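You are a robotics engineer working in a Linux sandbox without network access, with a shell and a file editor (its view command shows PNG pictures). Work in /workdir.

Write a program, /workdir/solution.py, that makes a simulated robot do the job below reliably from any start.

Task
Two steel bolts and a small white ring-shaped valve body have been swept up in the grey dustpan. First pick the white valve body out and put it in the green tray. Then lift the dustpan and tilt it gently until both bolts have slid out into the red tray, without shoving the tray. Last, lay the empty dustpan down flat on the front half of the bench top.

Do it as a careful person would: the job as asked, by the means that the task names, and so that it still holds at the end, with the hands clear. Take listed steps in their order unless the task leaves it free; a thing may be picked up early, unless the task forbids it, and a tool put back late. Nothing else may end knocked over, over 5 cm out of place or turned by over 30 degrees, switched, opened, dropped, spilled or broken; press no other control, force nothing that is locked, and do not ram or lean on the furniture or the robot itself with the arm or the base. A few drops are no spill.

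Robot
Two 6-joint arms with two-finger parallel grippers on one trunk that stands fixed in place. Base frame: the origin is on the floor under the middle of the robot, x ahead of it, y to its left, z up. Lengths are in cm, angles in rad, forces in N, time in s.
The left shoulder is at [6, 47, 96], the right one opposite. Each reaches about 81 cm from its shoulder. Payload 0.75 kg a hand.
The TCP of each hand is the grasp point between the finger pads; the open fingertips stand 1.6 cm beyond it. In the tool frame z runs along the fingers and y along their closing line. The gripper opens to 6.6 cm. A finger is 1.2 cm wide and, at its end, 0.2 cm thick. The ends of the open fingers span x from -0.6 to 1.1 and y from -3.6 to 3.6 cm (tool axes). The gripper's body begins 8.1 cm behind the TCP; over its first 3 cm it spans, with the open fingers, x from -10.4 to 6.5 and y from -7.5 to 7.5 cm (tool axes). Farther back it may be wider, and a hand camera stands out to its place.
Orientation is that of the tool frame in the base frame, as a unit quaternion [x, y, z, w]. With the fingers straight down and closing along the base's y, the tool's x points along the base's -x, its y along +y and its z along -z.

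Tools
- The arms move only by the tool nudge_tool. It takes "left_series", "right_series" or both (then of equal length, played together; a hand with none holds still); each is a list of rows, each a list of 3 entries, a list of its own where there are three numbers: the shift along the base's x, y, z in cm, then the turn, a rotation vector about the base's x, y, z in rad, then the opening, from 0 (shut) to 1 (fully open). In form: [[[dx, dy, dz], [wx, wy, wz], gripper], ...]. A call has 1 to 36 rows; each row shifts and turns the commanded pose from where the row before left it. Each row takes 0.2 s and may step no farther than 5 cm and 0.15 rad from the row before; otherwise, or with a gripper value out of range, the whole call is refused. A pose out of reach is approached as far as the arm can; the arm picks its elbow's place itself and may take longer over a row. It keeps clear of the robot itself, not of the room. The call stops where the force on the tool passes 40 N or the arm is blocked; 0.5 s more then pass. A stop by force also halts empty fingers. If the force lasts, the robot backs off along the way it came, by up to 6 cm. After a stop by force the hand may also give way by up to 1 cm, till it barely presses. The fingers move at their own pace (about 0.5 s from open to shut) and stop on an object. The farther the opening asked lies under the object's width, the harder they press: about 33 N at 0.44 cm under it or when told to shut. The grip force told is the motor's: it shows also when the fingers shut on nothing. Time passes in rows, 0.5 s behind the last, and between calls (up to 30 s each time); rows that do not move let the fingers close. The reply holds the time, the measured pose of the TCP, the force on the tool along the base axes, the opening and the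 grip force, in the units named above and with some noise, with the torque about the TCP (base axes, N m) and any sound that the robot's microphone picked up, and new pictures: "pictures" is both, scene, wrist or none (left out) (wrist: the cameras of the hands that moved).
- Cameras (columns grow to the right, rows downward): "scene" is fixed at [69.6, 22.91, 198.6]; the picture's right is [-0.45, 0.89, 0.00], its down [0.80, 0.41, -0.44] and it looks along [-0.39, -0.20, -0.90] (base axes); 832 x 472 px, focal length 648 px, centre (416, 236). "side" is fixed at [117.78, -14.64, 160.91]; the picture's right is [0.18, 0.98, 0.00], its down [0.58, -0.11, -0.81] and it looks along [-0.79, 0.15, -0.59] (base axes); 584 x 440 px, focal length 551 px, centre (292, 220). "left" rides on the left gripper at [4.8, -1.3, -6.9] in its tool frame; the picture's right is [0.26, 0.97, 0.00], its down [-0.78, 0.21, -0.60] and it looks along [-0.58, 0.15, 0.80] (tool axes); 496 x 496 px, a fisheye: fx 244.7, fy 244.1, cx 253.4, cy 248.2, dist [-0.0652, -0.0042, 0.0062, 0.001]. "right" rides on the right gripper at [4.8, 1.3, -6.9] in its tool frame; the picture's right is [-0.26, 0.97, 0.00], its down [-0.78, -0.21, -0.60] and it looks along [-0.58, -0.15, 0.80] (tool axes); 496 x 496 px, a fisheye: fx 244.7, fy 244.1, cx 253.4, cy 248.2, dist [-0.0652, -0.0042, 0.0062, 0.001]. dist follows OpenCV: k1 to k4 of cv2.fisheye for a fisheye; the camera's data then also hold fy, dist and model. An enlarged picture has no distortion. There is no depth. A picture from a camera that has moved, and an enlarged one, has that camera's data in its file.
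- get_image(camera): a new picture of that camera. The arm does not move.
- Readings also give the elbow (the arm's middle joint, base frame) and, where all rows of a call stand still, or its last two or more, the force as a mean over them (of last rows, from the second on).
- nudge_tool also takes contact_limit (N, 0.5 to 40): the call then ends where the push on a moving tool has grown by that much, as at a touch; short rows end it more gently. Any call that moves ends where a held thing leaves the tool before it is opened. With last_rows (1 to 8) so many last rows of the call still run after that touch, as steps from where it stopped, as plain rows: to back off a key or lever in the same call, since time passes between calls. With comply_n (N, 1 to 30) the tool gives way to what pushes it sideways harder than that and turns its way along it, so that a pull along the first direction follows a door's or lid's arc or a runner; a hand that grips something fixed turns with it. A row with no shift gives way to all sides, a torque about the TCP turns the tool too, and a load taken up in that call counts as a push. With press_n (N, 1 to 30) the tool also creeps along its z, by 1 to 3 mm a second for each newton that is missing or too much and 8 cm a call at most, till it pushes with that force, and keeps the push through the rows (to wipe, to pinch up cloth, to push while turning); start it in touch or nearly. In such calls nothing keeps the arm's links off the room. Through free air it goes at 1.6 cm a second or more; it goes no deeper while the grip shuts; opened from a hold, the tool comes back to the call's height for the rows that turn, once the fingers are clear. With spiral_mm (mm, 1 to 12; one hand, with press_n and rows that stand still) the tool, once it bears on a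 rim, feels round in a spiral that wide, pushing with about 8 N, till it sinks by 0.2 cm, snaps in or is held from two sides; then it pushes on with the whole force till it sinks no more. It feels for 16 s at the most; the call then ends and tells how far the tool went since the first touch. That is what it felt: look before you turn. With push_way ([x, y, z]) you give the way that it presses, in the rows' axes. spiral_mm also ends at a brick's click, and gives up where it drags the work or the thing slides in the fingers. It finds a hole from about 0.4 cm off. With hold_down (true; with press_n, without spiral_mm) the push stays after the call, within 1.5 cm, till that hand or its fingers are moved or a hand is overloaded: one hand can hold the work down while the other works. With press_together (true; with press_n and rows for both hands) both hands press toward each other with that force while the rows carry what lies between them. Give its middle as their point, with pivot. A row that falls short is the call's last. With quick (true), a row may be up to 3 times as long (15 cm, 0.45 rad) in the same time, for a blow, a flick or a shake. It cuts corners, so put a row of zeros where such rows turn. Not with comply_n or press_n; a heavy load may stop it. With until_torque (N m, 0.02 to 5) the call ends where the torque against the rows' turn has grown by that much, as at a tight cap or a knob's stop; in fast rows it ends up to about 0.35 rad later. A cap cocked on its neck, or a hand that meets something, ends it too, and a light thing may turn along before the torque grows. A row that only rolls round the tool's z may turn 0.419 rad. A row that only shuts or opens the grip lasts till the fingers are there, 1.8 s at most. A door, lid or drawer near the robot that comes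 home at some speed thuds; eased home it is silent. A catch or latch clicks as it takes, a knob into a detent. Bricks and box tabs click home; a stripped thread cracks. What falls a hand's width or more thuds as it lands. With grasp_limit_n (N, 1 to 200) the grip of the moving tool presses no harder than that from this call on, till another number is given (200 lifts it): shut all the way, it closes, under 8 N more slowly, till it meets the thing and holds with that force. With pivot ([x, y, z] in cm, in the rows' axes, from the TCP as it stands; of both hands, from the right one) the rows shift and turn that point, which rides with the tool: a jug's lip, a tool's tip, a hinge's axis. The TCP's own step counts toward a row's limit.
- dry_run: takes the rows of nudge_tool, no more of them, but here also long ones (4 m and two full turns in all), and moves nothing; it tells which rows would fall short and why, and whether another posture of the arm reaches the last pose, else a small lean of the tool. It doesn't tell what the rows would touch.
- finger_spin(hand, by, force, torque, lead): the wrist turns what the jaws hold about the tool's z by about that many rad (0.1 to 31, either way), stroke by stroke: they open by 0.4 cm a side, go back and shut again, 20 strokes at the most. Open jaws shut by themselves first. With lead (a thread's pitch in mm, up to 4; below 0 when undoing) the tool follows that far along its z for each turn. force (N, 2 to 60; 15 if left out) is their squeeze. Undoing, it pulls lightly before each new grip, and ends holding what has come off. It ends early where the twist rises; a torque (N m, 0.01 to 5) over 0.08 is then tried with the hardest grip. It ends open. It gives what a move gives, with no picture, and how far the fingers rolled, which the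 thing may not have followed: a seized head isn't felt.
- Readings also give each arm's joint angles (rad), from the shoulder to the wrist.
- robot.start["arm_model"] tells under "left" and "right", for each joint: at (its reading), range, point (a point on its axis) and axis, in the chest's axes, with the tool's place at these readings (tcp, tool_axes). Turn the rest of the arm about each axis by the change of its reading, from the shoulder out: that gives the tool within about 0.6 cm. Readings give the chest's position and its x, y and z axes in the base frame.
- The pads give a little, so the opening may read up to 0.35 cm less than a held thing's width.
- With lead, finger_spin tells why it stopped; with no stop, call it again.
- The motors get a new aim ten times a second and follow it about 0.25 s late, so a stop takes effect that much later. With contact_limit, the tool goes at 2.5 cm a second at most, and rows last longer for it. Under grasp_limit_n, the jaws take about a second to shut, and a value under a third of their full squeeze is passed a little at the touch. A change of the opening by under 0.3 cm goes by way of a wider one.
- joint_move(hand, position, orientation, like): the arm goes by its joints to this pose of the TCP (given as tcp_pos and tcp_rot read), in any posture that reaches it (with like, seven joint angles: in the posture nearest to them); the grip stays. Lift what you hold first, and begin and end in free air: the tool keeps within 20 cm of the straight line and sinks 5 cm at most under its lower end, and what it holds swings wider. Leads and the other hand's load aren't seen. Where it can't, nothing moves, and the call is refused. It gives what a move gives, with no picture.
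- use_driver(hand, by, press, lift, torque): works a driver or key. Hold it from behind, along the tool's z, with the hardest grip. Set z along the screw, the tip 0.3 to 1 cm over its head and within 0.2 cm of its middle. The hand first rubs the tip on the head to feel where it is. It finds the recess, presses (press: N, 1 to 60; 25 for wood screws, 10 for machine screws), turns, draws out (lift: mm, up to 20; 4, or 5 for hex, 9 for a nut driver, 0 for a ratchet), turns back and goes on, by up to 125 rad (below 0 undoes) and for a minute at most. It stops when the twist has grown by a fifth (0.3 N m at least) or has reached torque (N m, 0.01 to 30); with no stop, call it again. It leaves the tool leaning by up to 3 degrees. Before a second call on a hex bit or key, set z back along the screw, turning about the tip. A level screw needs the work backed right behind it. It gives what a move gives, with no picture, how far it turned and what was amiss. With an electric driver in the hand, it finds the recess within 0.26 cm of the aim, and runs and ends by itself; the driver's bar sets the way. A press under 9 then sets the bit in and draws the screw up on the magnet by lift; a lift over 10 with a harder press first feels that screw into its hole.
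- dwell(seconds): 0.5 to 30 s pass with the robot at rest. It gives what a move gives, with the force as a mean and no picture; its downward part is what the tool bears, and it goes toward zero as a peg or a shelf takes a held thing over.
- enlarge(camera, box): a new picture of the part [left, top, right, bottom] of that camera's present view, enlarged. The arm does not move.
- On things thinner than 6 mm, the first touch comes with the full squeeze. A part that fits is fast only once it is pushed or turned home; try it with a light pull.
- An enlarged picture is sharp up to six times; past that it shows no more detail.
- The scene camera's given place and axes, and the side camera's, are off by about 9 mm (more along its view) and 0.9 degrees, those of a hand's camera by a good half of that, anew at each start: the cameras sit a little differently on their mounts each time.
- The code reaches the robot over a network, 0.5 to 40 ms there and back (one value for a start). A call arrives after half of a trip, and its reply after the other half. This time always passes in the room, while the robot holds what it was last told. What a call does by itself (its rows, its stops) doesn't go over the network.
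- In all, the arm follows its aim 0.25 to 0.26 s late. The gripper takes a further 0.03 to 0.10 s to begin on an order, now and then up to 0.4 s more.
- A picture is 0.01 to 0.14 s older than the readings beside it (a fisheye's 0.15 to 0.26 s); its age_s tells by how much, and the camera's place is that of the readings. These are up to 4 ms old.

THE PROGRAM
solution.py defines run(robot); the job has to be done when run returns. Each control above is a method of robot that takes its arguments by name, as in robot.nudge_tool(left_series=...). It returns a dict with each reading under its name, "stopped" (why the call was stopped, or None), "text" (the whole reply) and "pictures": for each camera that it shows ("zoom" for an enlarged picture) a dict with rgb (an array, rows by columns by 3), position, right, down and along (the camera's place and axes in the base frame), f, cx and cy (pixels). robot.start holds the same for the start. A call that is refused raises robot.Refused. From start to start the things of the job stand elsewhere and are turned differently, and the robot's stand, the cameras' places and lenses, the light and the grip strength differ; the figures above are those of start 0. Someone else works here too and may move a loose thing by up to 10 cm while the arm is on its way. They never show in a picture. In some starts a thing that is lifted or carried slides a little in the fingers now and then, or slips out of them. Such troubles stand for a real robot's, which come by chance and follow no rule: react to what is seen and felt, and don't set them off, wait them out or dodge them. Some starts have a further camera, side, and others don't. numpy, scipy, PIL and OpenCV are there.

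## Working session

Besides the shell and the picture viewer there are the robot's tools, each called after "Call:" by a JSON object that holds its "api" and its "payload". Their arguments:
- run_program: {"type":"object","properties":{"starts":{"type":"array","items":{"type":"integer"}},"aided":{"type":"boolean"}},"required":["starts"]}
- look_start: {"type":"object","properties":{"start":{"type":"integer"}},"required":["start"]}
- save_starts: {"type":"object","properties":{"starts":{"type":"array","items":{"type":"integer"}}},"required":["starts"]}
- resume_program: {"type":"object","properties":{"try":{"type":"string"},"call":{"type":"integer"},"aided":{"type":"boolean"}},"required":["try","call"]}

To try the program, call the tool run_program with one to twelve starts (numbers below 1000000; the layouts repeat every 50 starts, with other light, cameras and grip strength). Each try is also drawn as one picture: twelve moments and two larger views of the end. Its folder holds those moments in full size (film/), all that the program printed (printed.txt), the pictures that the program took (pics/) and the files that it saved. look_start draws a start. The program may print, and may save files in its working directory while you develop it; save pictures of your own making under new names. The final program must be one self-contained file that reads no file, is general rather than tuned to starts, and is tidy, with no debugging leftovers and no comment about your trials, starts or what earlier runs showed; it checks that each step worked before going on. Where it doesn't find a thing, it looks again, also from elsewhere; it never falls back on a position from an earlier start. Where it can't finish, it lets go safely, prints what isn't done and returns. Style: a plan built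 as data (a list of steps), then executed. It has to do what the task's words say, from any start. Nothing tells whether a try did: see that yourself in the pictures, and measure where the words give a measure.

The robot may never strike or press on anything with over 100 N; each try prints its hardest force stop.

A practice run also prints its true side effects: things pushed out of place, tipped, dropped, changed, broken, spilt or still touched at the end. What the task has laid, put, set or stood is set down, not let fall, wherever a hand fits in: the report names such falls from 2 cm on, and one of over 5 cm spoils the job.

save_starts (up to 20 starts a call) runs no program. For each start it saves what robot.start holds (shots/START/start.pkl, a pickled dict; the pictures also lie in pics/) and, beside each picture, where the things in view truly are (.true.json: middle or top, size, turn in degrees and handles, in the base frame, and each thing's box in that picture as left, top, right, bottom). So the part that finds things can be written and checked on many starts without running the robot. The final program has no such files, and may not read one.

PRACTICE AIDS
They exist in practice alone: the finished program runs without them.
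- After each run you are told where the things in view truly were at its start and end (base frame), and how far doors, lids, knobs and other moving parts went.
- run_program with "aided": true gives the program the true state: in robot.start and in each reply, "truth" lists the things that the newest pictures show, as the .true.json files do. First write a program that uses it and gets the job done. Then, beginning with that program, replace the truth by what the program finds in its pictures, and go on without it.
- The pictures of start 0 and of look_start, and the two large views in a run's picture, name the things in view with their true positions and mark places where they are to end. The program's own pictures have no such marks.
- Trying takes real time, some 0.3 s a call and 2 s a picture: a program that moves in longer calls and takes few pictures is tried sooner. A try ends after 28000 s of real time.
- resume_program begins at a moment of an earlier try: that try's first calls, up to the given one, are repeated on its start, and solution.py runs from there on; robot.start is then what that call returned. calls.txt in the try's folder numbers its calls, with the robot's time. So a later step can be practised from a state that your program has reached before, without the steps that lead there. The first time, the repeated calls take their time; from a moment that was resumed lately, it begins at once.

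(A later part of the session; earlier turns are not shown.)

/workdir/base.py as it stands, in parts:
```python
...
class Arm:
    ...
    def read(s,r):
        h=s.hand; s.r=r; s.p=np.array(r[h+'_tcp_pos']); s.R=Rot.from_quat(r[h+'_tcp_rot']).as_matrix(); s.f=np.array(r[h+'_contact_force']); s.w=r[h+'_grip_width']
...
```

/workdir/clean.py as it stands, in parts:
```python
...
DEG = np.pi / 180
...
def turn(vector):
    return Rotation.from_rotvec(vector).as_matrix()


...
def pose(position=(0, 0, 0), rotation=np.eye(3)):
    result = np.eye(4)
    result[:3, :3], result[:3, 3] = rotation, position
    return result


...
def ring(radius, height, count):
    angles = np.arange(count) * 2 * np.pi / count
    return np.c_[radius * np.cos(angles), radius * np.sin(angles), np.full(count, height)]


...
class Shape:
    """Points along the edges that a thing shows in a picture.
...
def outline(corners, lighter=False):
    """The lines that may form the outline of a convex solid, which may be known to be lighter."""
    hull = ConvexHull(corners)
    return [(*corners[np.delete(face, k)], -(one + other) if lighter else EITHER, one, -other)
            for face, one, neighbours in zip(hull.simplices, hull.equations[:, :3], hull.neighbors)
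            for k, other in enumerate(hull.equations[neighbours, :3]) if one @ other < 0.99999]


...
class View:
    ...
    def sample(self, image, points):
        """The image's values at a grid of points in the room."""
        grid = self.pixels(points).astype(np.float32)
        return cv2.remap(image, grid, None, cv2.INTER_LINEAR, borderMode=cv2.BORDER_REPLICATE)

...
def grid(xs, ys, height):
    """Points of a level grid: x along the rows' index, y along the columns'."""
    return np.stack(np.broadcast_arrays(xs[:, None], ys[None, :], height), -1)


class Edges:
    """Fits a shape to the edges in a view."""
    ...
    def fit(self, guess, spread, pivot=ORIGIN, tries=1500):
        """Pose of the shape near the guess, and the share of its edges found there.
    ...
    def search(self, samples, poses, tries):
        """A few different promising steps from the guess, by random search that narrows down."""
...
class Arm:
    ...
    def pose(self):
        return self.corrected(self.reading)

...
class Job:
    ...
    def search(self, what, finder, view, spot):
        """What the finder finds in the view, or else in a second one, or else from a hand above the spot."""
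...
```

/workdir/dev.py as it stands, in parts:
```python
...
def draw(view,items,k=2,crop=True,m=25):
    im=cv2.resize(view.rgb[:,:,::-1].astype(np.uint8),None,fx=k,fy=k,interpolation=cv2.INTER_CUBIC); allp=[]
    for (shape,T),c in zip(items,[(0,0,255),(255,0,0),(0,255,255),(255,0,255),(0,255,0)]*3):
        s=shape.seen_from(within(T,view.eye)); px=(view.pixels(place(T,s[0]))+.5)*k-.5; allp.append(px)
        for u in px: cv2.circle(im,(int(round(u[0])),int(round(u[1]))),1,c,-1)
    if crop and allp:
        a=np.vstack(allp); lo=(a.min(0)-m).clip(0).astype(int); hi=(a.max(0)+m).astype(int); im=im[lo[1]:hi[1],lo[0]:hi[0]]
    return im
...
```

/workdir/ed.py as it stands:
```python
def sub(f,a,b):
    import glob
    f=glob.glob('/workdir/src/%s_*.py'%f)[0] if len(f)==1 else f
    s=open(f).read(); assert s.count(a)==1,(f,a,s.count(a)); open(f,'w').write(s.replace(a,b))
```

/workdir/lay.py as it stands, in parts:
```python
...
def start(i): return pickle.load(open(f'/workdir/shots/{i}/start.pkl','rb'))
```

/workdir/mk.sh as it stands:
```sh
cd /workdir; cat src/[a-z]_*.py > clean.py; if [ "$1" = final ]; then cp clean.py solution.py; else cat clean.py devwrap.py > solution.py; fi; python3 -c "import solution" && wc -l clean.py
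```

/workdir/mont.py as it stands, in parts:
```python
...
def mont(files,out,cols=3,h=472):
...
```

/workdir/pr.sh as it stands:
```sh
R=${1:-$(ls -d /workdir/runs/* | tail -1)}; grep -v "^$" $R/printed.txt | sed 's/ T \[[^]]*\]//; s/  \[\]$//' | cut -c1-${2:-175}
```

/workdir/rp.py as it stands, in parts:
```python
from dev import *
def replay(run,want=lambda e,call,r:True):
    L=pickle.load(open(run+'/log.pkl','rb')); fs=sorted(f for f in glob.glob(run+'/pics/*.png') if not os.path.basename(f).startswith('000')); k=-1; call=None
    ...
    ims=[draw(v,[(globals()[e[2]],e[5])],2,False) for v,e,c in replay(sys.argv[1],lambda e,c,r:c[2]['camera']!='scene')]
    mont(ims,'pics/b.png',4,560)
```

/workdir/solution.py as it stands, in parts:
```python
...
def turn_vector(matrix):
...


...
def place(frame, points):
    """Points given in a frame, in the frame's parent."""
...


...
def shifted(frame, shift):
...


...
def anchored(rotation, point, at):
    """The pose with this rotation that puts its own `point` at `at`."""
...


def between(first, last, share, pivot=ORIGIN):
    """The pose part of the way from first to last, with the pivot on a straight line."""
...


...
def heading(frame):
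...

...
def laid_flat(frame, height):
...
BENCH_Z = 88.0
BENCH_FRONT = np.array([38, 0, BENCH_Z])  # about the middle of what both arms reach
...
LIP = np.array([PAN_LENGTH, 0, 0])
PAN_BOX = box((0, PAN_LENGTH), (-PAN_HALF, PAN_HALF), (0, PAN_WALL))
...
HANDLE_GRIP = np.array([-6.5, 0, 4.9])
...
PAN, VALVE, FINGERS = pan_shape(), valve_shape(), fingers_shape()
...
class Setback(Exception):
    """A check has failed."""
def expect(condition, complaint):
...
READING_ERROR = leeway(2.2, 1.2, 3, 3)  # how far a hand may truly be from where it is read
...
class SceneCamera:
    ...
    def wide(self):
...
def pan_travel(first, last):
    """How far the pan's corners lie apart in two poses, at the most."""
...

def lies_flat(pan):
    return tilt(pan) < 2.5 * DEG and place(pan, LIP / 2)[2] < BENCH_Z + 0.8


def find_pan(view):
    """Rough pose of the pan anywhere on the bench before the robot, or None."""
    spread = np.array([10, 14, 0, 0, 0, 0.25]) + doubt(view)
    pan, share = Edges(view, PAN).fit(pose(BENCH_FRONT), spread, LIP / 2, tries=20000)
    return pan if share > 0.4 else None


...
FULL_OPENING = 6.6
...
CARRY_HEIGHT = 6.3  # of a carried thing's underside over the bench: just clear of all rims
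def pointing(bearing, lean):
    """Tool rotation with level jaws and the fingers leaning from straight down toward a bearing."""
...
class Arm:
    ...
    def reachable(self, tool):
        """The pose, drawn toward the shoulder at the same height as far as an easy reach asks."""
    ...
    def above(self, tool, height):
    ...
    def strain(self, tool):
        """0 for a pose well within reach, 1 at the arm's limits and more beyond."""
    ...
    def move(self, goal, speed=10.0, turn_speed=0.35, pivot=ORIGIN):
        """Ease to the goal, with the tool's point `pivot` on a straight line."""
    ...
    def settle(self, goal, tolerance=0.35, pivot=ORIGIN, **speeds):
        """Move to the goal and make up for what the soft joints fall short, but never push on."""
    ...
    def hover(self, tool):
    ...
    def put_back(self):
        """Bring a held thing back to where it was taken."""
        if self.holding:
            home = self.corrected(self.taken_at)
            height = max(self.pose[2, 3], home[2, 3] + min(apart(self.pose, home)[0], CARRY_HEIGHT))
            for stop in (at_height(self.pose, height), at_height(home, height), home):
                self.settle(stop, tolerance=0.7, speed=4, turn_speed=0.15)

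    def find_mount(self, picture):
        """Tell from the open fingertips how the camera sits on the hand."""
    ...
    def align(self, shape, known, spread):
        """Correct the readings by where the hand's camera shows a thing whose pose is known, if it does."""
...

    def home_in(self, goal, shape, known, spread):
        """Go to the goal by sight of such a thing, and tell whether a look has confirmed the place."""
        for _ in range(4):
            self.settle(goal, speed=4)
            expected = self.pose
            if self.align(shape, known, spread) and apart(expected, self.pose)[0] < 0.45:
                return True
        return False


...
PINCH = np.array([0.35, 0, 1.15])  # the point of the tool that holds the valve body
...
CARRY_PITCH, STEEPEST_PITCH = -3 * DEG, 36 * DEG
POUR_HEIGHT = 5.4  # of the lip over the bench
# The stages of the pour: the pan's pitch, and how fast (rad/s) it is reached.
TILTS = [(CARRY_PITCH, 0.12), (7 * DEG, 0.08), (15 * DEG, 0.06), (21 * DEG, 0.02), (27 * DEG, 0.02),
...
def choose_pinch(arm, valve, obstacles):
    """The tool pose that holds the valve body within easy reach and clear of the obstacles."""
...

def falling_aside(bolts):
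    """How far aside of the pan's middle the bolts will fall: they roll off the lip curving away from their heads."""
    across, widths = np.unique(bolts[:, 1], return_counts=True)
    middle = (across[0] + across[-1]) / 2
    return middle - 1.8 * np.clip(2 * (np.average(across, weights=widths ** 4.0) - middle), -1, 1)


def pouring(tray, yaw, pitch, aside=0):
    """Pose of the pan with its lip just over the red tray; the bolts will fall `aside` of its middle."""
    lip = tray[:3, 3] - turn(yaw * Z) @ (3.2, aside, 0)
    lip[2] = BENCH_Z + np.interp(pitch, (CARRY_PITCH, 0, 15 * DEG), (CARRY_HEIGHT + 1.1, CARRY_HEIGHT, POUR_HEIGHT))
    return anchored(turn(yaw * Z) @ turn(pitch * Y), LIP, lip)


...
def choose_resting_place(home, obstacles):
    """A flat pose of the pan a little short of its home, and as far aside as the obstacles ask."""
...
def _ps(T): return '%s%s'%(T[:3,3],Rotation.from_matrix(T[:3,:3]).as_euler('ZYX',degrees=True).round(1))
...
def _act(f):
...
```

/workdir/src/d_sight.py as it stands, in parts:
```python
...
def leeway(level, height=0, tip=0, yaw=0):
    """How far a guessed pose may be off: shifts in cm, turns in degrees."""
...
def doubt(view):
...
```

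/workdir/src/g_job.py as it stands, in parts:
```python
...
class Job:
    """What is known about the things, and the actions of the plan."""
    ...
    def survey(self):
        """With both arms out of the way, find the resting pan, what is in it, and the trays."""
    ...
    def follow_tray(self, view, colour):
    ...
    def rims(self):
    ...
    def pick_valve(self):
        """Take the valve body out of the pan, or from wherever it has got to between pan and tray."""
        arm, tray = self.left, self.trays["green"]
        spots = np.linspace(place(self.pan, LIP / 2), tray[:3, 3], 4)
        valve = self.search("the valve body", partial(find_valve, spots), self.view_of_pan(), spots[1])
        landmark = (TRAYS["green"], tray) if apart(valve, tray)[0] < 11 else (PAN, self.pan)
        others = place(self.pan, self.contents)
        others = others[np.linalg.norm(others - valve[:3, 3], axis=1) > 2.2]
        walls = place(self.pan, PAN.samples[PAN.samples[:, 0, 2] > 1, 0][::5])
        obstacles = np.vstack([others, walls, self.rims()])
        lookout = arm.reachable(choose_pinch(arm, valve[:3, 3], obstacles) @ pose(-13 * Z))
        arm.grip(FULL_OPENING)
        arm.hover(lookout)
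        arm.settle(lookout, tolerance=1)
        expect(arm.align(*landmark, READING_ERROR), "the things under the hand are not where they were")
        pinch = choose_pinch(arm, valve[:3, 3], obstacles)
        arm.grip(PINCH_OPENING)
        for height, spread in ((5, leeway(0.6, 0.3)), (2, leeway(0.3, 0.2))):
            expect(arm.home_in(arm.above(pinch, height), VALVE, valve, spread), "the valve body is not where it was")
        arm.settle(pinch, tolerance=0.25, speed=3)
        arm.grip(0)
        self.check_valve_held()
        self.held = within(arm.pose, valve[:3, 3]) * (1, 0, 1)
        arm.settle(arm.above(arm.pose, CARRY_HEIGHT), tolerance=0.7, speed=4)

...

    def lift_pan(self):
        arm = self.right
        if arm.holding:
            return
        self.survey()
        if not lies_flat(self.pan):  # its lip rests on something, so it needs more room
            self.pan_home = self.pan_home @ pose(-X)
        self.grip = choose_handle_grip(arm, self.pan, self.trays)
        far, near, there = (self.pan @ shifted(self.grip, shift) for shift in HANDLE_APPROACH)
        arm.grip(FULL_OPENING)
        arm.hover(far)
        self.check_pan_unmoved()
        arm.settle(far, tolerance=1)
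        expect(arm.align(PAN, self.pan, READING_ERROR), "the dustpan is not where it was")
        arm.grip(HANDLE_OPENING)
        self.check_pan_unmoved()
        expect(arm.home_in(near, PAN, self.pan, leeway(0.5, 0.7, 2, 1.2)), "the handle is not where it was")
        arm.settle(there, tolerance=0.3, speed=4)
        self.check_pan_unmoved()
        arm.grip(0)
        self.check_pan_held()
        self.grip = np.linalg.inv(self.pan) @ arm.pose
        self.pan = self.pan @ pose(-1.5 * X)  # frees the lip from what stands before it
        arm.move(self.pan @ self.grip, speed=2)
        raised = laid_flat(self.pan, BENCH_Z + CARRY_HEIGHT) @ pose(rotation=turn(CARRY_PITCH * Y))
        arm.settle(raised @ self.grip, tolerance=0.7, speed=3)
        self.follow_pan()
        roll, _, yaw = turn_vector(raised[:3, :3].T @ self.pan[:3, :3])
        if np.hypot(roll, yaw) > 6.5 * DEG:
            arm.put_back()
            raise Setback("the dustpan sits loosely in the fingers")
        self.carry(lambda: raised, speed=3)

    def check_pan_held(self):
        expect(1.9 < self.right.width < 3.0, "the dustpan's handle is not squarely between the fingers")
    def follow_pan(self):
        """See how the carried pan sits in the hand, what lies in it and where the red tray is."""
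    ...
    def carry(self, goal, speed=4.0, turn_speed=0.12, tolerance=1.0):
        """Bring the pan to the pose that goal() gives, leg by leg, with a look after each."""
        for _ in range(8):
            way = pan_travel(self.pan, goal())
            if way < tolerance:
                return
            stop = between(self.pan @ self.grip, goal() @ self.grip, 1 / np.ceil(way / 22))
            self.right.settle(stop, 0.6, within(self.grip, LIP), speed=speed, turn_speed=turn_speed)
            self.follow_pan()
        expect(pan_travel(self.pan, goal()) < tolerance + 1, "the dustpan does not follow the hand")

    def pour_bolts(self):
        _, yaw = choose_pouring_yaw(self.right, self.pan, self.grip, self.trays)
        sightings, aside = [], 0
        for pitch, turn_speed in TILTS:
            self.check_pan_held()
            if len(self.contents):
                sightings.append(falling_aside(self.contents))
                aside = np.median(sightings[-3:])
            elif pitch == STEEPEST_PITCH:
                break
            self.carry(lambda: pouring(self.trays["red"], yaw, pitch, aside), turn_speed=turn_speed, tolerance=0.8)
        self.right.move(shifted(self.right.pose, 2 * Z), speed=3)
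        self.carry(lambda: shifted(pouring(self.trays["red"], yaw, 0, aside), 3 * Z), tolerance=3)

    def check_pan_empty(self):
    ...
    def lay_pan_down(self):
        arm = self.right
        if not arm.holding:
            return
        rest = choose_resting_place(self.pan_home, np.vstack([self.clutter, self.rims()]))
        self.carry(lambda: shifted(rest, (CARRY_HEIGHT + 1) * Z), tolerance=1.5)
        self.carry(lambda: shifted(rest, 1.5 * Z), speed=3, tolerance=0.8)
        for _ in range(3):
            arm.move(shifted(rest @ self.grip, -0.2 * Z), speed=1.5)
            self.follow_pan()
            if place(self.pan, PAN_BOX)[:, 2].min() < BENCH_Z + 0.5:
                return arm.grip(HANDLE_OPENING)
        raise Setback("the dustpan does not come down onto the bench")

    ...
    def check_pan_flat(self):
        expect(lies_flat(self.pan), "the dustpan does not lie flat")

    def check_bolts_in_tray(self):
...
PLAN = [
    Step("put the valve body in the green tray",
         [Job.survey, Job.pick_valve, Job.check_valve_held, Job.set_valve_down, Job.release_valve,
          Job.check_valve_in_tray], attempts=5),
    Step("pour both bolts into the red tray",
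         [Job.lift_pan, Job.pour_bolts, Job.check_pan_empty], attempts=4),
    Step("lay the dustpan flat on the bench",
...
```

```bash
cd /workdir && sh pr.sh runs/023_start55 130 | grep -v "fit VALVE\|miss\|things_in" | grep "passe \|==\|FAULT\|Could\|joint\|green" | head -60; echo; sh pr.sh runs/023_start53 170 | sed -n '/FAULT at look/,$p' | grep -v "miss\|things_in\|find_tray" | head -40
```

```text
== survey
  #1 t2 joint l  -> [ 23.49  60.24 116.6 ] F [10.  6. 10.] w 6.6 
  #2 t5 joint r  -> [ 23.33 -60.11 116.56] F [ 9. -6. 10.] w 6.6 
  #3 get_image scene valve [47.7, 7.0, 89.5] y-90 t0 z88.4 | passe [42.5, 39.4, 90.0] y-90 t0 z88.0 | dustp [43.9, -1.0, 91.2] y0 
     find_tray ('green', '[43.3  38.59 88.  ][90.8  0.   0. ]')
== pick_valve
  #8 t17 joint l  -> [ 46.24  13.   110.16] F [-19.  14. -12.] w 6.6 
== check_valve_held
== _svd2
FAULT at 0.34182105562645004
     find_tray ('green', '[43.27 38.7  88.  ][90.9  0.   0. ]')
Could not put the valve body in the green tray: the valve body is not between the fingers
== lay_pan_down
== put_things_back
== release_valve
  #25 t53 joint l  -> [ 23.31  60.23 116.14] F [  1.  -0. -10.] w 4.8 
== release_pan
== survey
  #27 get_image scene passe [43.8, 31.4, 90.0] y-90 t0 z88.0
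     find_tray ('green', '[44.74 30.6  88.  ][91.4  0.   0. ]')
== pick_valve
  #32 t74 joint l  -> [ 40.25  17.21 110.41] F [-18.  16. -12.] w 6.6 
  #34 t82 joint l  -> [ 23.49  60.26 116.64] F [10.  6. 10.] w 6.6 
Could not put the valve body in the green tray: no camera shows the valve body
== lay_pan_down
== put_things_back
== release_valve
== release_pan
== survey
     find_tray ('green', '[44.74 30.6  88.  ][91.4  0.   0. ]')
== pick_valve
  #41 t103 joint l  -> [ 40.31  17.27 110.36] F [-18.  16. -13.] w 6.6 
  #43 t110 joint l  -> [ 23.5   60.23 116.63] F [ 9.  6. 10.] w 6.6 
Could not put the valve body in the green tray: no camera shows the valve body
== lay_pan_down
== put_things_back
== release_valve
== release_pan
== survey
     find_tray ('green', '[44.74 30.6  88.  ][91.4  0.   0. ]')
== pick_valve
  #50 t133 joint l  -> [ 40.32  17.21 110.38] F [-19.  16. -13.] w 6.6 
  #52 t142 joint l  -> [ 23.52  60.24 116.63] F [10.  5.  9.] w 6.6 
Could not put the valve body in the green tray: no camera shows the valve body
== lay_pan_down
== put_things_back
== release_valve
== release_pan
== survey
     find_tray ('green', '[44.74 30.6  88.  ][91.4  0.   0. ]')
== pick_valve
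  #59 t166 joint l  -> [ 40.26  17.21 110.35] F [-18.  16. -12.] w 6.6 
  #61 t174 joint l  -> [ 23.54  60.24 116.62] F [10.  6. 10.] w 6.6 
Could not put the valve body in the green tray: no camera shows the valve body
== lay_pan_down
== put_things_back
== release_valve
== release_pan
Not done: put the valve body in the green tray; pour both bolts into the red tray; lay the dustpan flat on the bench; confirm that

FAULT at look 2
  #71 t145 nudge r [-9.96  0.9  -0.14] -> [ 13.24 -10.75  98.62] F [ 4. -8.  0.] w 2.5 
  #72 enlarge scene dustp [26.9, -13.3, 94.3] y-13 t10 z88.0 | bolt [31.5, -11.1, 91.6] y-104 t9 z90.5 | bolt [30.0, -17.1, 91.7] y-104 t9 z90.6
     fit PAN [20.8  -8.74 91.5 ][-13.4   8.9  -1.1] d [ 2.71  0.5  -2.52] [ 1.9 12.3  2.3] share 0.92
  #73 t151 nudge r [ -2.51 -10.04   1.28] -> [ 10.59 -20.45  99.33] F [ -2.  10. -12.] w 2.64 
  #74 enlarge scene dustp [24.0, -25.2, 96.9] y-21 t3 z92.8 | scrap [41.6, -48.8, 90.8] y-147 t4 z87.9 | bolt [29.2, -23.8, 94.7] y-112 t2 z93.8 | bolt [26.8, -29.5, 94.9
     fit PAN [ 18.42 -20.12  93.47][-21.6   1.8  -0.8] d [-0.03  1.36 -0.81] [1.5 4.6 8.1] share 0.92
  #75 t156 nudge r [  1.25 -10.13   0.11] -> [ 11.8  -30.43 100.07] F [ -4.  10. -11.] w 2.64 
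  #76 t158 nudge r [ 0.   -0.06 -1.16] -> [ 11.84 -30.69  99.23] F [-1.  4.  1.] w 2.64 
  #77 enlarge scene dustp [24.5, -37.5, 98.0] y-30 t2 z94.1 | scrap [42.8, -58.0, 91.8] y-116 t11 z87.8 | bolt [30.0, -36.9, 96.2] y-121 t3 z95.3 | bolt [26.8, -42.2, 96.
     fit PAN [ 19.36 -31.98  94.11][-30.2  -2.7   0.6] d [-0.17 -0.18 -0.11] [ 0.2  0.2 -0.2] share 0.90
  #78 t163 nudge r [ 0.99 -9.65  0.44] -> [ 12.69 -39.14  99.65] F [ -4.  10. -12.] w 2.64  ('right hand out of reach, approached as far as the arm can', "row 13 (row 13:
  #79 t164 nudge r [ 0.09 -1.1  -0.43] -> [ 12.73 -39.23  99.61] F [-3.  6. -6.] w 2.64  ('right hand out of reach, approached as far as the arm can', "row 2 (row 2: the 
  #80 t165 nudge r [ 0.08 -1.05 -0.28] -> [ 12.73 -39.25  99.61] F [-2.  6. -6.] w 2.64  ('right hand out of reach, approached as far as the arm can', "row 2 (row 2: the 
  #81 t166 nudge r [ 0.08 -1.03 -0.28] -> [ 12.74 -39.26  99.61] F [-2.  5. -6.] w 2.64  ('right hand out of reach, approached as far as the arm can', "row 2 (row 2: the 
Could not pour both bolts into the red tray: the right hand does not get to its place
== lay_pan_down
     choose_resting_place [-1. -2.  0.]
  #82 t171 nudge r [ 4.65 17.9   0.1 ] -> [ 17.37 -21.78  99.66] F [  1. -10.   2.] w 2.65 
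  #83 t173 nudge r [0.16 0.12 0.1 ] -> [ 17.48 -21.56  99.75] F [-1. -5.  2.] w 2.65 
  #84 enlarge scene dustp [31.2, -25.9, 98.3] y-20 t1 z94.7 | scrap [45.3, -64.7, 90.2] y-111 t0 z88.0 | bolt [36.4, -24.4, 96.4] y-111 t2 z95.5 | bolt [34.2, -30.2, 96.4
     fit PAN [ 25.74 -20.98  94.74][-20.1  -1.8   0.1] d [0.13 0.24 0.29] [-0.1 -0.1  0.2] share 0.90
  #85 t178 nudge r [5.66 9.04 0.47] -> [ 23.15 -12.73  99.91] F [ -2. -12.   2.] w 2.65 
  #86 enlarge scene dustp [37.4, -14.5, 98.2] y-10 t1 z94.9 | bolt [42.3, -12.1, 96.2] y-100 t1 z95.3 | bolt [41.1, -18.2, 96.3] y-101 t1 z95.4
     fit PAN [ 31.73 -10.36  94.83][-10.1  -0.5  -0.7] d [0.05 0.05 0.16] [-0.5  0.2 -0. ] share 0.94
  #87 t184 nudge r [5.63 9.01 0.54] -> [ 28.73  -3.72 100.02] F [ -3. -13.   2.] w 2.65 
  #88 t185 nudge r [ 0.04 -0.19  1.94] -> [ 28.88  -3.57 100.22] F [ -1.   1. -11.] w 2.65 
  #89 enlarge scene dustp [43.2, -2.8, 98.3] y0 t1 z94.9 | bolt [47.6, 0.4, 96.3] y-91 t1 z95.4 | bolt [47.5, -5.8, 96.4] y-91 t1 z95.5
     fit PAN [37.54  0.58 95.29][-0.3  0.5 -0.5] d [0.08 0.01 0.28] [-0.1  0.2 -0. ] share 0.93
  #90 t190 nudge r [-0.18  0.01 -7.4 ] -> [28.85 -3.79 94.65] F [ -0. -11.   3.] w 2.65 
  #91 enlarge scene dustp [43.2, -3.0, 92.9] y0 t0 z89.7 | bolt [47.6, 0.3, 91.0] y-90 t1 z90.1 | bolt [47.5, -5.9, 91.0] y-90 t1 z90.1
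     fit PAN [37.64  0.45 89.73][ 0.1 -0.5  0.2] d [ 0.07 -0.04 -0.15] [ 0.  -0.2 -0. ] share 0.94
  #92 t194 nudge r [-0.22  0.08 -1.84] -> [28.59 -3.86 92.97] F [ -0. -12.   5.] w 2.64 
  #93 enlarge scene dustp [43.0, -3.2, 91.2] y0 t0 z88.0 | bolt [47.4, 0.0, 89.3] y-91 t0 z88.4 | bolt [47.2, -6.2, 89.3] y-91 t0 z88.4
     fit PAN [37.41  0.28 88.09][-0.5  0.2  0.2] d [0.06 0.01 0.11] [ 0.2  0.3 -0.1] share 0.93
  #94 t197 nudge r [0. 0. 0.] -> [28.59 -3.87 92.95] F [ 1. -1.  0.] w 5.24 
== put_things_back
== release_valve
== release_pan
  #95 t200 nudge r [-3.05 -4.08  1.55] -> [25.59 -7.6  93.8 ] F [  2.  11. -10.] w 5.24 
```

```bash
cd /workdir && for s in 54 66; do sh pr.sh runs/023_start$s 190 | sed -n '/FAULT at look/,$p' | grep -v "miss\|things_in\|find_tray\|nudge" | head -14; done; cat > t16.py <<'E'
from rp import *
ims=[]
for run,spot in (('55',(47.2,19.3)),('62',(53.9,12.6))):
    l={c[0]:v for v,e,c in replay('runs/023_start'+run,lambda e,c,r:e[2]=='VALVE' and c[0]>50)}
    for k in sorted(l)[-3:]:
        v=l[k]; im=v.sample(v.rgb,grid(spot[0]+np.arange(-6,6,.04),spot[1]+np.arange(-6,6,.04),89.3))[:,:,::-1].astype(np.uint8); ims.append(im)
mont(ims,'pics/b.png',6,250)
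E
python3 t16.py
```

```text
FAULT at look 5
  #82 enlarge scene dustp [30.1, -25.5, 103.0] y-12 t20 z94.2 | scrap [56.3, -31.7, 90.2] y53 t0 z88.0 | bolt [46.2, -26.3, 88.7] y-96 t60 z87.3 | bolt [46.7, -41.5, 88.9] y115 t0 z88.0
     fit PAN [ 24.68 -25.52 101.58][-12.1  19.7   0.3] d [ 1.61 -0.64 -1.12] [ 0.9  4.7 -0.1] share 0.91
  #84 enlarge scene dustp [38.2, -25.4, 100.7] y-12 t15 z93.2
     fit PAN [ 32.97 -25.51  98.88][-12.   14.8  -0.5] d [ 0.01  0.2  -0.  ] [-0.7  0.   0.2] share 0.94
  #87 enlarge scene dustp [39.2, -26.0, 102.6] y-12 t21 z93.5
     fit PAN [ 33.85 -26.04 101.26][-12.2  21.    0.1] d [ 0.1  -0.23  0.09] [-0.1 -0.2 -0.3] share 0.92
  #89 enlarge scene dustp [40.2, -26.1, 103.9] y-13 t27 z93.2
     fit PAN [ 34.69 -26.17 103.07][-12.5  26.9  -0.4] d [ 0.09 -0.26 -0.01] [-0.2 -0.3 -0.1] share 0.89
  #93 enlarge scene dustp [36.7, -24.6, 99.8] y-11 t0 z96.6
     fit PAN [ 32.12 -24.82  96.82][-11.3   0.3   0.2] d [-0.3   0.75 -0.56] [0.  0.7 0.8] share 0.95
== check_pan_empty
== lift_pan
== lay_pan_down
FAULT at look 11
  #98 enlarge scene dustp [32.4, -3.4, 95.4] y-8 t15 z88.0
     fit PAN [26.23 -2.15 93.39][-8.3 14.6 -0.1] d [ 2.56 -0.33 -2.51] [ 2.3 13.9  1.9] share 0.93
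  #101 enlarge scene dustp [43.0, 7.0, 98.2] y0 t2 z94.6
     fit PAN [37.6   7.51 95.27][-1.   0.5 -1.1] d [ 0.03 -0.21  0.14] [-0.6  0.6 -0.7] share 0.95
  #103 enlarge scene dustp [43.0, 6.8, 92.7] y0 t1 z89.2
     fit PAN [37.61  7.31 89.59][-0.9  0.3 -0.3] d [-0.01 -0.09 -0.25] [-0.1  0.3 -0. ] share 0.96
  #105 enlarge scene dustp [43.0, 7.0, 91.2] y0 t0 z88.0
     fit PAN [37.65  7.5  88.06][-0.8 -0.1  0.2] d [ 0.01  0.   -0.02] [-0.1  0.1 -0. ] share 0.94
== release_pan
  #111 t238 joint r  -> [ 23.34 -60.19 116.17] F [ 3. -1. -6.] w 5.2 
== survey
  #112 get_image scene 
     fit PAN [37.65  7.41 88.  ][-0.7  0.   0. ] d [-0.35  7.41  0.  ] [ 0.   0.  -0.7] share 0.85
```

View /workdir/pics/b.png

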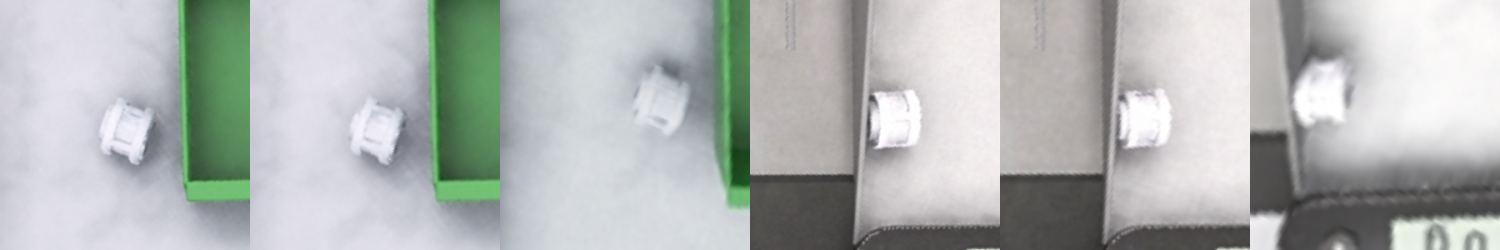

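```bash
cd /workdir && cat > t16.py <<'E'
from rp import *
ims=[]
def lying(r,l):
    c=np.vstack([ring(r,s*l/2,16) for s in(-1,1)])@turn(90*DEG*Y)
    return Shape(outline(c,lighter=True))
S=lying(1.27,2.25)
for run,spot in (('55',(47.2,19.3)),('62',(53.9,12.6))):
    l={c[0]:v for v,e,c in replay('runs/023_start'+run,lambda e,c,r:e[2]=='VALVE' and c[0]>50)}
    for k in sorted(l)[-3:]:
        v=l[k]; E=Edges(v,S)
        for off in ((0,0),(5,6),(-6,-8),(0,-20),(0,20)):
            g=pose((spot[0]+off[0],spot[1]+off[1],89.55)); T,s=E.fit(g,leeway(6,yaw=45)+doubt(v),tries=int(sys.argv[1])); print('%.1f/%.2f'%(np.linalg.norm(T[:2,3]-spot),s),end='  ')
            if off==(0,0): ims.append(draw(v,[(S,T)],3,True,60))
        print(run,v.fisheye is not None)
mont(ims,'pics/b.png',6,200)
E
time python3 t16.py 30000
```

```text
0.3/0.53  0.4/0.56  0.4/0.57  25.0/0.62  0.4/0.53  55 False
15.4/0.80  15.7/0.83  23.7/0.54  25.1/0.44  0.4/0.50  55 False
13.9/0.65  14.1/0.67  12.6/0.62  22.9/0.42  38.5/0.59  55 True
9.2/0.72  11.4/0.77  0.7/0.73  0.7/0.72  11.4/0.77  62 False
9.1/0.82  9.1/0.82  19.5/0.75  19.6/0.77  9.1/0.82  62 False
8.1/0.45  8.5/0.42  7.8/0.37  36.9/0.40  34.3/0.56  62 True
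real	2m26.152s
user	1m41.431s
sys	0m23.632s
```

View /workdir/pics/b.png

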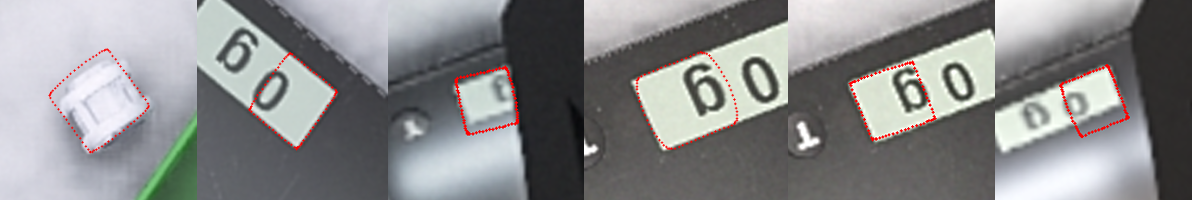

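```bash
cd /workdir && cat > p.py <<'E'
from ed import sub
sub('d','''def find_pan(view):
    """Rough pose of the pan anywhere on the bench before the robot, or None."""
    spread = np.array([10, 14, 0, 0, 0, 0.25]) + doubt(view)
    pan, share = Edges(view, PAN).fit(pose(BENCH_FRONT), spread, LIP / 2, tries=20000)
    return pan if share > 0.4 else None
''','''def find_pan(guess, view):
    """Rough pose of the pan on the bench, from a wide search around the guess, or None."""
    spread = np.array([10, 14, 0, 0, 0, 0.25]) + doubt(view)
    pan, share = Edges(view, PAN).fit(laid_flat(guess, BENCH_Z), spread, LIP / 2, tries=20000)
    return pan if share > 0.5 else None
''')
sub('d','''def lies_flat(pan):''','''def ground_clearance(pan):
    return place(pan, PAN_BOX)[:, 2].min() - BENCH_Z


def lies_flat(pan):''')
sub('f','''POUR_HEIGHT = 5.4  # of the lip over the bench
''','''LIFT_HEIGHT, POUR_HEIGHT = 8.6, 5.4  # of the lip over the bench
''')
sub('f','''def pouring(tray''','''def carried(pan):
    """The pose over this one in which the pan is carried: over all rims, with its lip a little raised."""
    lip = [*place(pan, LIP)[:2], BENCH_Z + LIFT_HEIGHT]
    return anchored(turn(heading(pan) * Z) @ turn(CARRY_PITCH * Y), LIP, lip)


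def pouring(tray''')
sub('f','''np.interp(pitch, (CARRY_PITCH, 0, 15 * DEG), (CARRY_HEIGHT + 1.1, CARRY_HEIGHT, POUR_HEIGHT))''','''np.interp(pitch, (CARRY_PITCH, 15 * DEG), (LIFT_HEIGHT, POUR_HEIGHT))''')
sub('f','''def falling_aside''','''def choose_drag(arms, pan, goal):
    """The arm, and its tool's pose in the pan's frame, that best slides the pan by its handle from above."""
    grips = [anchored(pointing(0, lean), PINCH, HANDLE_GRIP + (3, 0, -0.8)) for lean in np.arange(0, 0.8, 0.1)]
    return min(itertools.product(arms, grips),
               key=lambda choice: max(choice[0].strain(frame @ choice[1] @ pose(-3 * Z)) for frame in (pan, goal)))


def falling_aside''')
s=open('src/g_job.py').read()
a=s.index('    def lift_pan(self):'); b=s.index('        self.grip = choose_handle_grip')
s=s[:a]+'''    def take_pan(self):
        if not self.right.holding:
            self.survey()
            self.free_handle()
            self.grip_handle()
            self.lift_pan()

    def resting_place(self):
        return choose_resting_place(self.pan_home, np.vstack([self.clutter, self.rims()]))

    def free_handle(self):
        """Slide a pan that has been pushed in or turned back to the bench's edge, so that a finger fits under it."""
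        moved = np.linalg.inv(self.pan_home) @ self.pan
        if place(moved, HANDLE_GRIP)[0] < HANDLE_GRIP[0] + 1.5 and abs(heading(moved)) < 15 * DEG:
            return
        goal = self.resting_place()
        arm, grip = choose_drag((self.left, self.right), self.pan, goal)
        arm.look_down(self.pan @ grip, PAN, self.pan)
        expect(arm.home_in(arm.above(self.pan @ grip, 4), PAN, self.pan, CLOSE_ERROR), "the dustpan has moved")
        arm.settle(self.pan @ grip, speed=3)
        arm.grip(0)
        expect(arm.holding, "the dustpan's handle is not between the fingers")
        for stop in (self.pan, goal):
            arm.settle(shifted(stop @ grip, 0.5 * Z), tolerance=0.7, speed=3, turn_speed=0.15)
        arm.grip(FULL_OPENING)
        self.survey()
        expect(pan_travel(self.pan, goal) < 3, "the dustpan has not followed the hand")

    def grip_handle(self):
        arm = self.right
'''+s[b:]
open('src/g_job.py','w').write(s)
sub('g','''        self.grip = np.linalg.inv(self.pan) @ arm.pose
        self.pan = self.pan @ pose(-1.5 * X)  # frees the lip from what stands before it
        arm.move(self.pan @ self.grip, speed=2)
        raised = laid_flat(self.pan, BENCH_Z + CARRY_HEIGHT) @ pose(rotation=turn(CARRY_PITCH * Y))
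        arm.settle(raised @ self.grip, tolerance=0.7, speed=3)
        self.follow_pan()
        roll, _, yaw = turn_vector(raised[:3, :3].T @ self.pan[:3, :3])
        if np.hypot(roll, yaw) > 6.5 * DEG:
            arm.put_back()
            raise Setback("the dustpan sits loosely in the fingers")
        self.carry(lambda: raised, speed=3)
''','''        self.grip = np.linalg.inv(self.pan) @ arm.pose

    def lift_pan(self):
        arm = self.right
        freed = self.pan @ pose(-1.5 * X)  # from whatever stands before the lip
        arm.move(freed @ self.grip, speed=2)
        arm.settle(carried(freed) @ self.grip, tolerance=0.7, speed=3)
        self.follow_pan()
        roll, _, yaw = turn_vector(carried(freed)[:3, :3].T @ self.pan[:3, :3])
        if np.hypot(roll, yaw) > 6.5 * DEG:
            arm.put_back()
            raise Setback("the dustpan sits loosely in the fingers")
''')
sub('g','leeway(0.5, 0.7, 2, 1.2)), "the handle','CLOSE_ERROR), "the handle')
sub('d','''read

''' ,'''read
CLOSE_ERROR = leeway(0.5, 0.7, 2, 1.2)  # the same, a short way from where its camera has corrected the reading

''')
sub('g','''        lookout = arm.reachable(choose_pinch(arm, valve[:3, 3], obstacles) @ pose(-13 * Z))
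        arm.grip(FULL_OPENING)
        arm.hover(lookout)
        arm.settle(lookout, tolerance=1)
        expect(arm.align(*landmark, READING_ERROR), "the things under the hand are not where they were")
''','''        arm.look_down(choose_pinch(arm, valve[:3, 3], obstacles), *landmark)
''')
sub('e','''    def home_in(''','''    def look_down(self, grasp, shape, known):
        """Bring the open hand to a lookout over a grasp, and align it there by such a thing."""
        lookout = self.reachable(grasp @ pose(-13 * Z))
        self.grip(FULL_OPENING)
        self.hover(lookout)
        self.settle(lookout, tolerance=1)
        expect(self.align(shape, known, READING_ERROR), f"things under the {self.hand} hand are not where they were")

    def home_in(''')
sub('e','''                self.settle(stop, tolerance=0.7, speed=4, turn_speed=0.15)
''','''                self.settle(stop, tolerance=0.7, speed=4, turn_speed=0.15)
            self.grip(self.width + 2.5)
''')
sub('e','"""Bring a held thing back to where it was taken."""','"""Set a held thing down where it was taken."""')
sub('g','''            way = pan_travel(self.pan, goal())
            if way < tolerance:
                return
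            stop = between(self.pan @ self.grip, goal() @ self.grip, 1 / np.ceil(way / 22))
''','''            way = pan_travel(self.pan, goal())
            if way < tolerance:
                return
            stop = between(self.pan @ self.grip, goal() @ self.grip, 1 / np.ceil(way / 18))
            if ground_clearance(self.pan) < CARRY_HEIGHT and pan_travel(carried(self.pan), carried(goal())) > 5:
                stop = carried(self.pan) @ self.grip
''')
sub('g','''        self.carry(lambda: shifted(pouring(self.trays["red"], yaw, 0, aside), 3 * Z), tolerance=3)
''','''        self.carry(lambda: pouring(self.trays["red"], yaw, CARRY_PITCH, aside), tolerance=3)
''')
sub('g','''        rest = choose_resting_place(self.pan_home, np.vstack([self.clutter, self.rims()]))
        self.carry(lambda: shifted(rest, (CARRY_HEIGHT + 1) * Z), tolerance=1.5)
''','''        self.follow_tray(self.camera.wide(), "green")
        rest = self.resting_place()
        self.carry(lambda: carried(rest), tolerance=1.5)
''')
sub('g','place(self.pan, PAN_BOX)[:, 2].min() < BENCH_Z + 0.5','ground_clearance(self.pan) < 0.5')
sub('g','''        expect(lies_flat(self.pan), "the dustpan does not lie flat")
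''','''        if not lies_flat(self.pan):
            self.pan_home = self.pan_home @ pose(-X)  # its lip rests on something, so it needs more room
            raise Setback("the dustpan does not lie flat")
''')
s=open('src/g_job.py').read().replace('[Job.lift_pan,','[Job.take_pan,'); open('src/g_job.py','w').write(s)
E
python3 p.py; cat > fault_pan.py <<'E'

# ==== fault: displace the pan once before it is taken
_tp=Job.take_pan; _n=[0]
def _tp2(job):
    if not _n[0]:
        _n[0]=1; job.survey(); r=np.random.default_rng(int(job.left.robot.start['pictures']['scene']['rgb'].sum()))
        home=job.pan_home; mid=place(home,LIP/2)+(-2.5,-4,0)
        goal=anchored(turn(r.choice([-25,-18,18])*DEG*Z),LIP/2,mid); print('FAULT',_ps(goal))
        job.pan_home=home@pose(-3*X); job.resting_place=lambda:goal
        try: job.free_handle()
        finally: job.pan_home=home; del job.resting_place
    _tp(job)
PLAN[1].actions[0]=_act(_tp2)
E
sh mk.sh; cat fault_pan.py >> solution.py
```

```text
1156 clean.py
```

Call:
{"api": "run_program", "payload": {"starts": [53,57,66,68], "aided": true}}

```text
start 53: the program ran to its end; ended at 5 s after 3 calls; force stops 0; side effects: none; picture: runs/024_start53/film.png
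truly, at the start (base frame, cm): valve body middle [47.7, 7.0, 89.5], turned -90.0 degrees; passed tray middle [44.3, 25.9, 90.0], turned -15.0 degrees; dustpan middle [43.9, -1.0, 91.2], turned 0.0 degrees; scrap tray middle [40.4, -39.1, 90.2], turned -163.0 degrees; bolt middle [47.7, 2.0, 89.2], turned -90.0 degrees; bolt middle [47.7, -4.0, 89.2], turned -90.0 degrees; bench top top [55.0, 15.0, 88.0], turned -90.0 degrees
truly, at the end (base frame, cm): valve body middle [47.7, 7.0, 89.5], turned -90.0 degrees; passed tray middle [44.3, 25.9, 90.0], turned -15.0 degrees; dustpan middle [43.9, -1.0, 91.2], turned 0.0 degrees; scrap tray middle [40.4, -39.1, 90.2], turned -163.0 degrees; bolt middle [47.7, 2.0, 89.2], turned -90.0 degrees; bolt middle [47.7, -4.0, 89.2], turned -90.0 degrees; bench top top [55.0, 15.0, 88.0], turned -90.0 degrees

start 57: the program ran to its end; ended at 5 s after 3 calls; force stops 0; side effects: none; picture: runs/024_start57/film.png
truly, at the start (base frame, cm): valve body middle [52.7, 7.0, 89.5], turned -90.0 degrees; passed tray middle [51.0, 35.0, 90.0], turned 12.0 degrees; dustpan middle [48.9, -1.0, 91.2], turned 0.0 degrees; scrap tray middle [54.6, -40.2, 90.2], turned -94.0 degrees; bolt middle [52.7, 2.0, 89.2], turned -90.0 degrees; bolt middle [52.7, -4.0, 89.2], turned -90.0 degrees; bench top top [60.0, 15.0, 88.0], turned -90.0 degrees
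truly, at the end (base frame, cm): valve body middle [52.7, 7.0, 89.5], turned -90.0 degrees; passed tray middle [51.0, 35.0, 90.0], turned 12.0 degrees; dustpan middle [48.9, -1.0, 91.2], turned 0.0 degrees; scrap tray middle [54.6, -40.2, 90.2], turned -94.0 degrees; bolt middle [52.7, 2.0, 89.2], turned -90.0 degrees; bolt middle [52.7, -4.0, 89.2], turned -90.0 degrees; bench top top [60.0, 15.0, 88.0], turned -90.0 degrees

start 66: the program ran to its end; ended at 5 s after 3 calls; force stops 0; side effects: none; picture: runs/024_start66/film.png
truly, at the start (base frame, cm): valve body middle [47.7, 17.0, 89.5], turned -90.0 degrees; passed tray middle [49.7, 34.9, 90.0], turned -84.0 degrees; dustpan middle [43.9, 9.0, 91.2], turned 0.0 degrees; scrap tray middle [45.5, -36.1, 90.2], turned -101.0 degrees; bolt middle [47.7, 12.0, 89.2], turned -90.0 degrees; bolt middle [47.7, 6.0, 89.2], turned -90.0 degrees; bench top top [55.0, 25.0, 88.0], turned -90.0 degrees
truly, at the end (base frame, cm): valve body middle [47.7, 17.0, 89.5], turned -90.0 degrees; passed tray middle [49.7, 34.9, 90.0], turned -84.0 degrees; dustpan middle [43.9, 9.0, 91.2], turned 0.0 degrees; scrap tray middle [45.5, -36.1, 90.2], turned -101.0 degrees; bolt middle [47.7, 12.0, 89.2], turned -90.0 degrees; bolt middle [47.7, 6.0, 89.2], turned -90.0 degrees; bench top top [55.0, 25.0, 88.0], turned -90.0 degrees

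start 68: the program ran to its end; ended at 5 s after 3 calls; force stops 0; side effects: none; picture: runs/024_start68/film.png
truly, at the start (base frame, cm): valve body middle [47.7, 2.0, 89.5], turned -90.0 degrees; passed tray middle [46.1, 21.0, 90.0], turned 9.0 degrees; dustpan middle [43.9, -6.0, 91.2], turned 0.0 degrees; scrap tray middle [42.4, -41.9, 90.2], turned 111.0 degrees; bolt middle [47.7, -3.0, 89.2], turned -90.0 degrees; bolt middle [47.7, -9.0, 89.2], turned -90.0 degrees; bench top top [55.0, 10.0, 88.0], turned -90.0 degrees
truly, at the end (base frame, cm): valve body middle [47.7, 2.0, 89.5], turned -90.0 degrees; passed tray middle [46.1, 21.0, 90.0], turned 9.0 degrees; dustpan middle [43.9, -6.0, 91.2], turned 0.0 degrees; scrap tray middle [42.4, -41.9, 90.2], turned 111.0 degrees; bolt middle [47.7, -3.0, 89.2], turned -90.0 degrees; bolt middle [47.7, -9.0, 89.2], turned -90.0 degrees; bench top top [55.0, 10.0, 88.0], turned -90.0 degrees
```

```bash
cd /workdir && sh pr.sh runs/024_start53 | tail -3; cat > p.py <<'E'
from ed import sub
sub('g','''self.search("the dustpan", find_pan, wide, BENCH_FRONT)''','''self.search("the dustpan", partial(find_pan, self.pan), wide, self.pan[:3, 3])''')
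sub('g','''        self.pan = self.pan_home = None
''','''        self.pan, self.pan_home = pose(BENCH_FRONT), None
''')
E
python3 p.py; sh mk.sh; python3 -m pyflakes clean.py; cat fault_pan.py >> solution.py
```

```text
    found = finder(view)
TypeError: find_pan() missing 1 required positional argument: 'view'
cpu 1
1156 clean.py
python3.13: No module named pyflakes
```

Call:
{"api": "run_program", "payload": {"starts": [53,57,66,68], "aided": true}}

```text
start 53: the program ran to its end; ended at 270 s after 120 calls; force stops 0; side effects: none; picture: runs/025_start53/film.png
truly, at the start (base frame, cm): valve body middle [47.7, 7.0, 89.5], turned -90.0 degrees; passed tray middle [44.3, 25.9, 90.0], turned -15.0 degrees; dustpan middle [43.9, -1.0, 91.2], turned 0.0 degrees; scrap tray middle [40.4, -39.1, 90.2], turned -163.0 degrees; bolt middle [47.7, 2.0, 89.2], turned -90.0 degrees; bolt middle [47.7, -4.0, 89.2], turned -90.0 degrees; bench top top [55.0, 15.0, 88.0], turned -90.0 degrees
truly, at the end (base frame, cm): valve body middle [44.3, 26.0, 89.4], turned -110.0 degrees; passed tray middle [44.3, 25.9, 90.0], turned -15.0 degrees; dustpan middle [43.1, -3.2, 91.2], turned 0.0 degrees; scrap tray middle [40.4, -39.3, 90.2], turned -163.0 degrees; bolt middle [41.3, -40.7, 88.9], turned -99.0 degrees; bolt middle [39.0, -46.3, 91.1], turned 59.0 degrees; bench top top [55.0, 15.0, 88.0], turned -90.0 degrees
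truly, parts that move: kitchen scale tare button slides from 0 (shut) to 2 (open) mm: -0 at the start, -0 to -0 on the way, -0 at the end; seal test button slides from 0 (shut) to 4 (open) mm: -0 at the start, -0 to -0 on the way, -0 at the end

start 57: the program ran to its end; ended at 294 s after 132 calls; force stops 0; side effects: none; picture: runs/025_start57/film.png
truly, at the start (base frame, cm): valve body middle [52.7, 7.0, 89.5], turned -90.0 degrees; passed tray middle [51.0, 35.0, 90.0], turned 12.0 degrees; dustpan middle [48.9, -1.0, 91.2], turned 0.0 degrees; scrap tray middle [54.6, -40.2, 90.2], turned -94.0 degrees; bolt middle [52.7, 2.0, 89.2], turned -90.0 degrees; bolt middle [52.7, -4.0, 89.2], turned -90.0 degrees; bench top top [60.0, 15.0, 88.0], turned -90.0 degrees
truly, at the end (base frame, cm): valve body middle [50.9, 35.0, 89.4], turned -89.0 degrees; passed tray middle [51.0, 35.0, 90.0], turned 12.0 degrees; dustpan middle [48.1, -3.8, 91.2], turned 0.0 degrees; scrap tray middle [54.6, -40.4, 90.2], turned -94.0 degrees; bolt middle [61.9, -42.9, 89.2], turned -87.0 degrees; bolt middle [49.0, -45.2, 91.1], turned 178.0 degrees; bench top top [60.0, 15.0, 88.0], turned -90.0 degrees
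truly, parts that move: kitchen scale tare button slides from 0 (shut) to 2 (open) mm: -0 at the start, -0 to -0 on the way, -0 at the end; seal test button slides from 0 (shut) to 4 (open) mm: -0 at the start, -0 to -0 on the way, -0 at the end; right press button slides from 0 (shut) to 4 (open) mm: -0 at the start, -0 to -0 on the way, -0 at the end

start 66: the program ran to its end; ended at 276 s after 126 calls; force stops 0; side effects: none; picture: runs/025_start66/film.png
truly, at the start (base frame, cm): valve body middle [47.7, 17.0, 89.5], turned -90.0 degrees; passed tray middle [49.7, 34.9, 90.0], turned -84.0 degrees; dustpan middle [43.9, 9.0, 91.2], turned 0.0 degrees; scrap tray middle [45.5, -36.1, 90.2], turned -101.0 degrees; bolt middle [47.7, 12.0, 89.2], turned -90.0 degrees; bolt middle [47.7, 6.0, 89.2], turned -90.0 degrees; bench top top [55.0, 25.0, 88.0], turned -90.0 degrees
truly, at the end (base frame, cm): valve body middle [49.7, 35.1, 89.4], turned -26.0 degrees; passed tray middle [49.7, 34.9, 90.0], turned -84.0 degrees; dustpan middle [43.2, 6.1, 91.2], turned 0.0 degrees; scrap tray middle [45.8, -36.3, 90.2], turned -101.0 degrees; bolt middle [47.2, -38.8, 88.9], turned 54.0 degrees; bolt middle [43.9, -39.9, 89.1], turned -141.0 degrees; bench top top [55.0, 25.0, 88.0], turned -90.0 degrees
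truly, parts that move: kitchen scale tare button slides from 0 (shut) to 2 (open) mm: -0 at the start, -0 to -0 on the way, -0 at the end

start 68: the program ran to its end; ended at 268 s after 118 calls; force stops 0; side effects: none; picture: runs/025_start68/film.png
truly, at the start (base frame, cm): valve body middle [47.7, 2.0, 89.5], turned -90.0 degrees; passed tray middle [46.1, 21.0, 90.0], turned 9.0 degrees; dustpan middle [43.9, -6.0, 91.2], turned 0.0 degrees; scrap tray middle [42.4, -41.9, 90.2], turned 111.0 degrees; bolt middle [47.7, -3.0, 89.2], turned -90.0 degrees; bolt middle [47.7, -9.0, 89.2], turned -90.0 degrees; bench top top [55.0, 10.0, 88.0], turned -90.0 degrees
truly, at the end (base frame, cm): valve body middle [46.0, 21.0, 89.4], turned -89.0 degrees; passed tray middle [46.1, 21.0, 90.0], turned 9.0 degrees; dustpan middle [43.0, -8.1, 91.2], turned 0.0 degrees; scrap tray middle [42.4, -41.9, 90.2], turned 111.0 degrees; bolt middle [41.8, -47.3, 89.6], turned -142.0 degrees; bolt middle [41.2, -46.3, 88.9], turned -115.0 degrees; bench top top [55.0, 10.0, 88.0], turned -90.0 degrees
truly, parts that move: kitchen scale tare button slides from 0 (shut) to 2 (open) mm: -0 at the start, -0 to -0 on the way, -0 at the end; seal test button slides from 0 (shut) to 4 (open) mm: -0 at the start, -0 to -0 on the way, -0 at the end; sealing pad slides from 0 (shut) to 4 (open) mm: -0 at the start, -0 to -0 on the way, -0 at the end; pressure plate slides from 0 (shut) to 52 (open) mm: 0 at the start, 0 to 0 on the way, 0 at the end; sealing screw turns from 0 (shut) to 1980 (open) degrees: 0 at the start, 0 to 0 on the way, 0 at the end
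```

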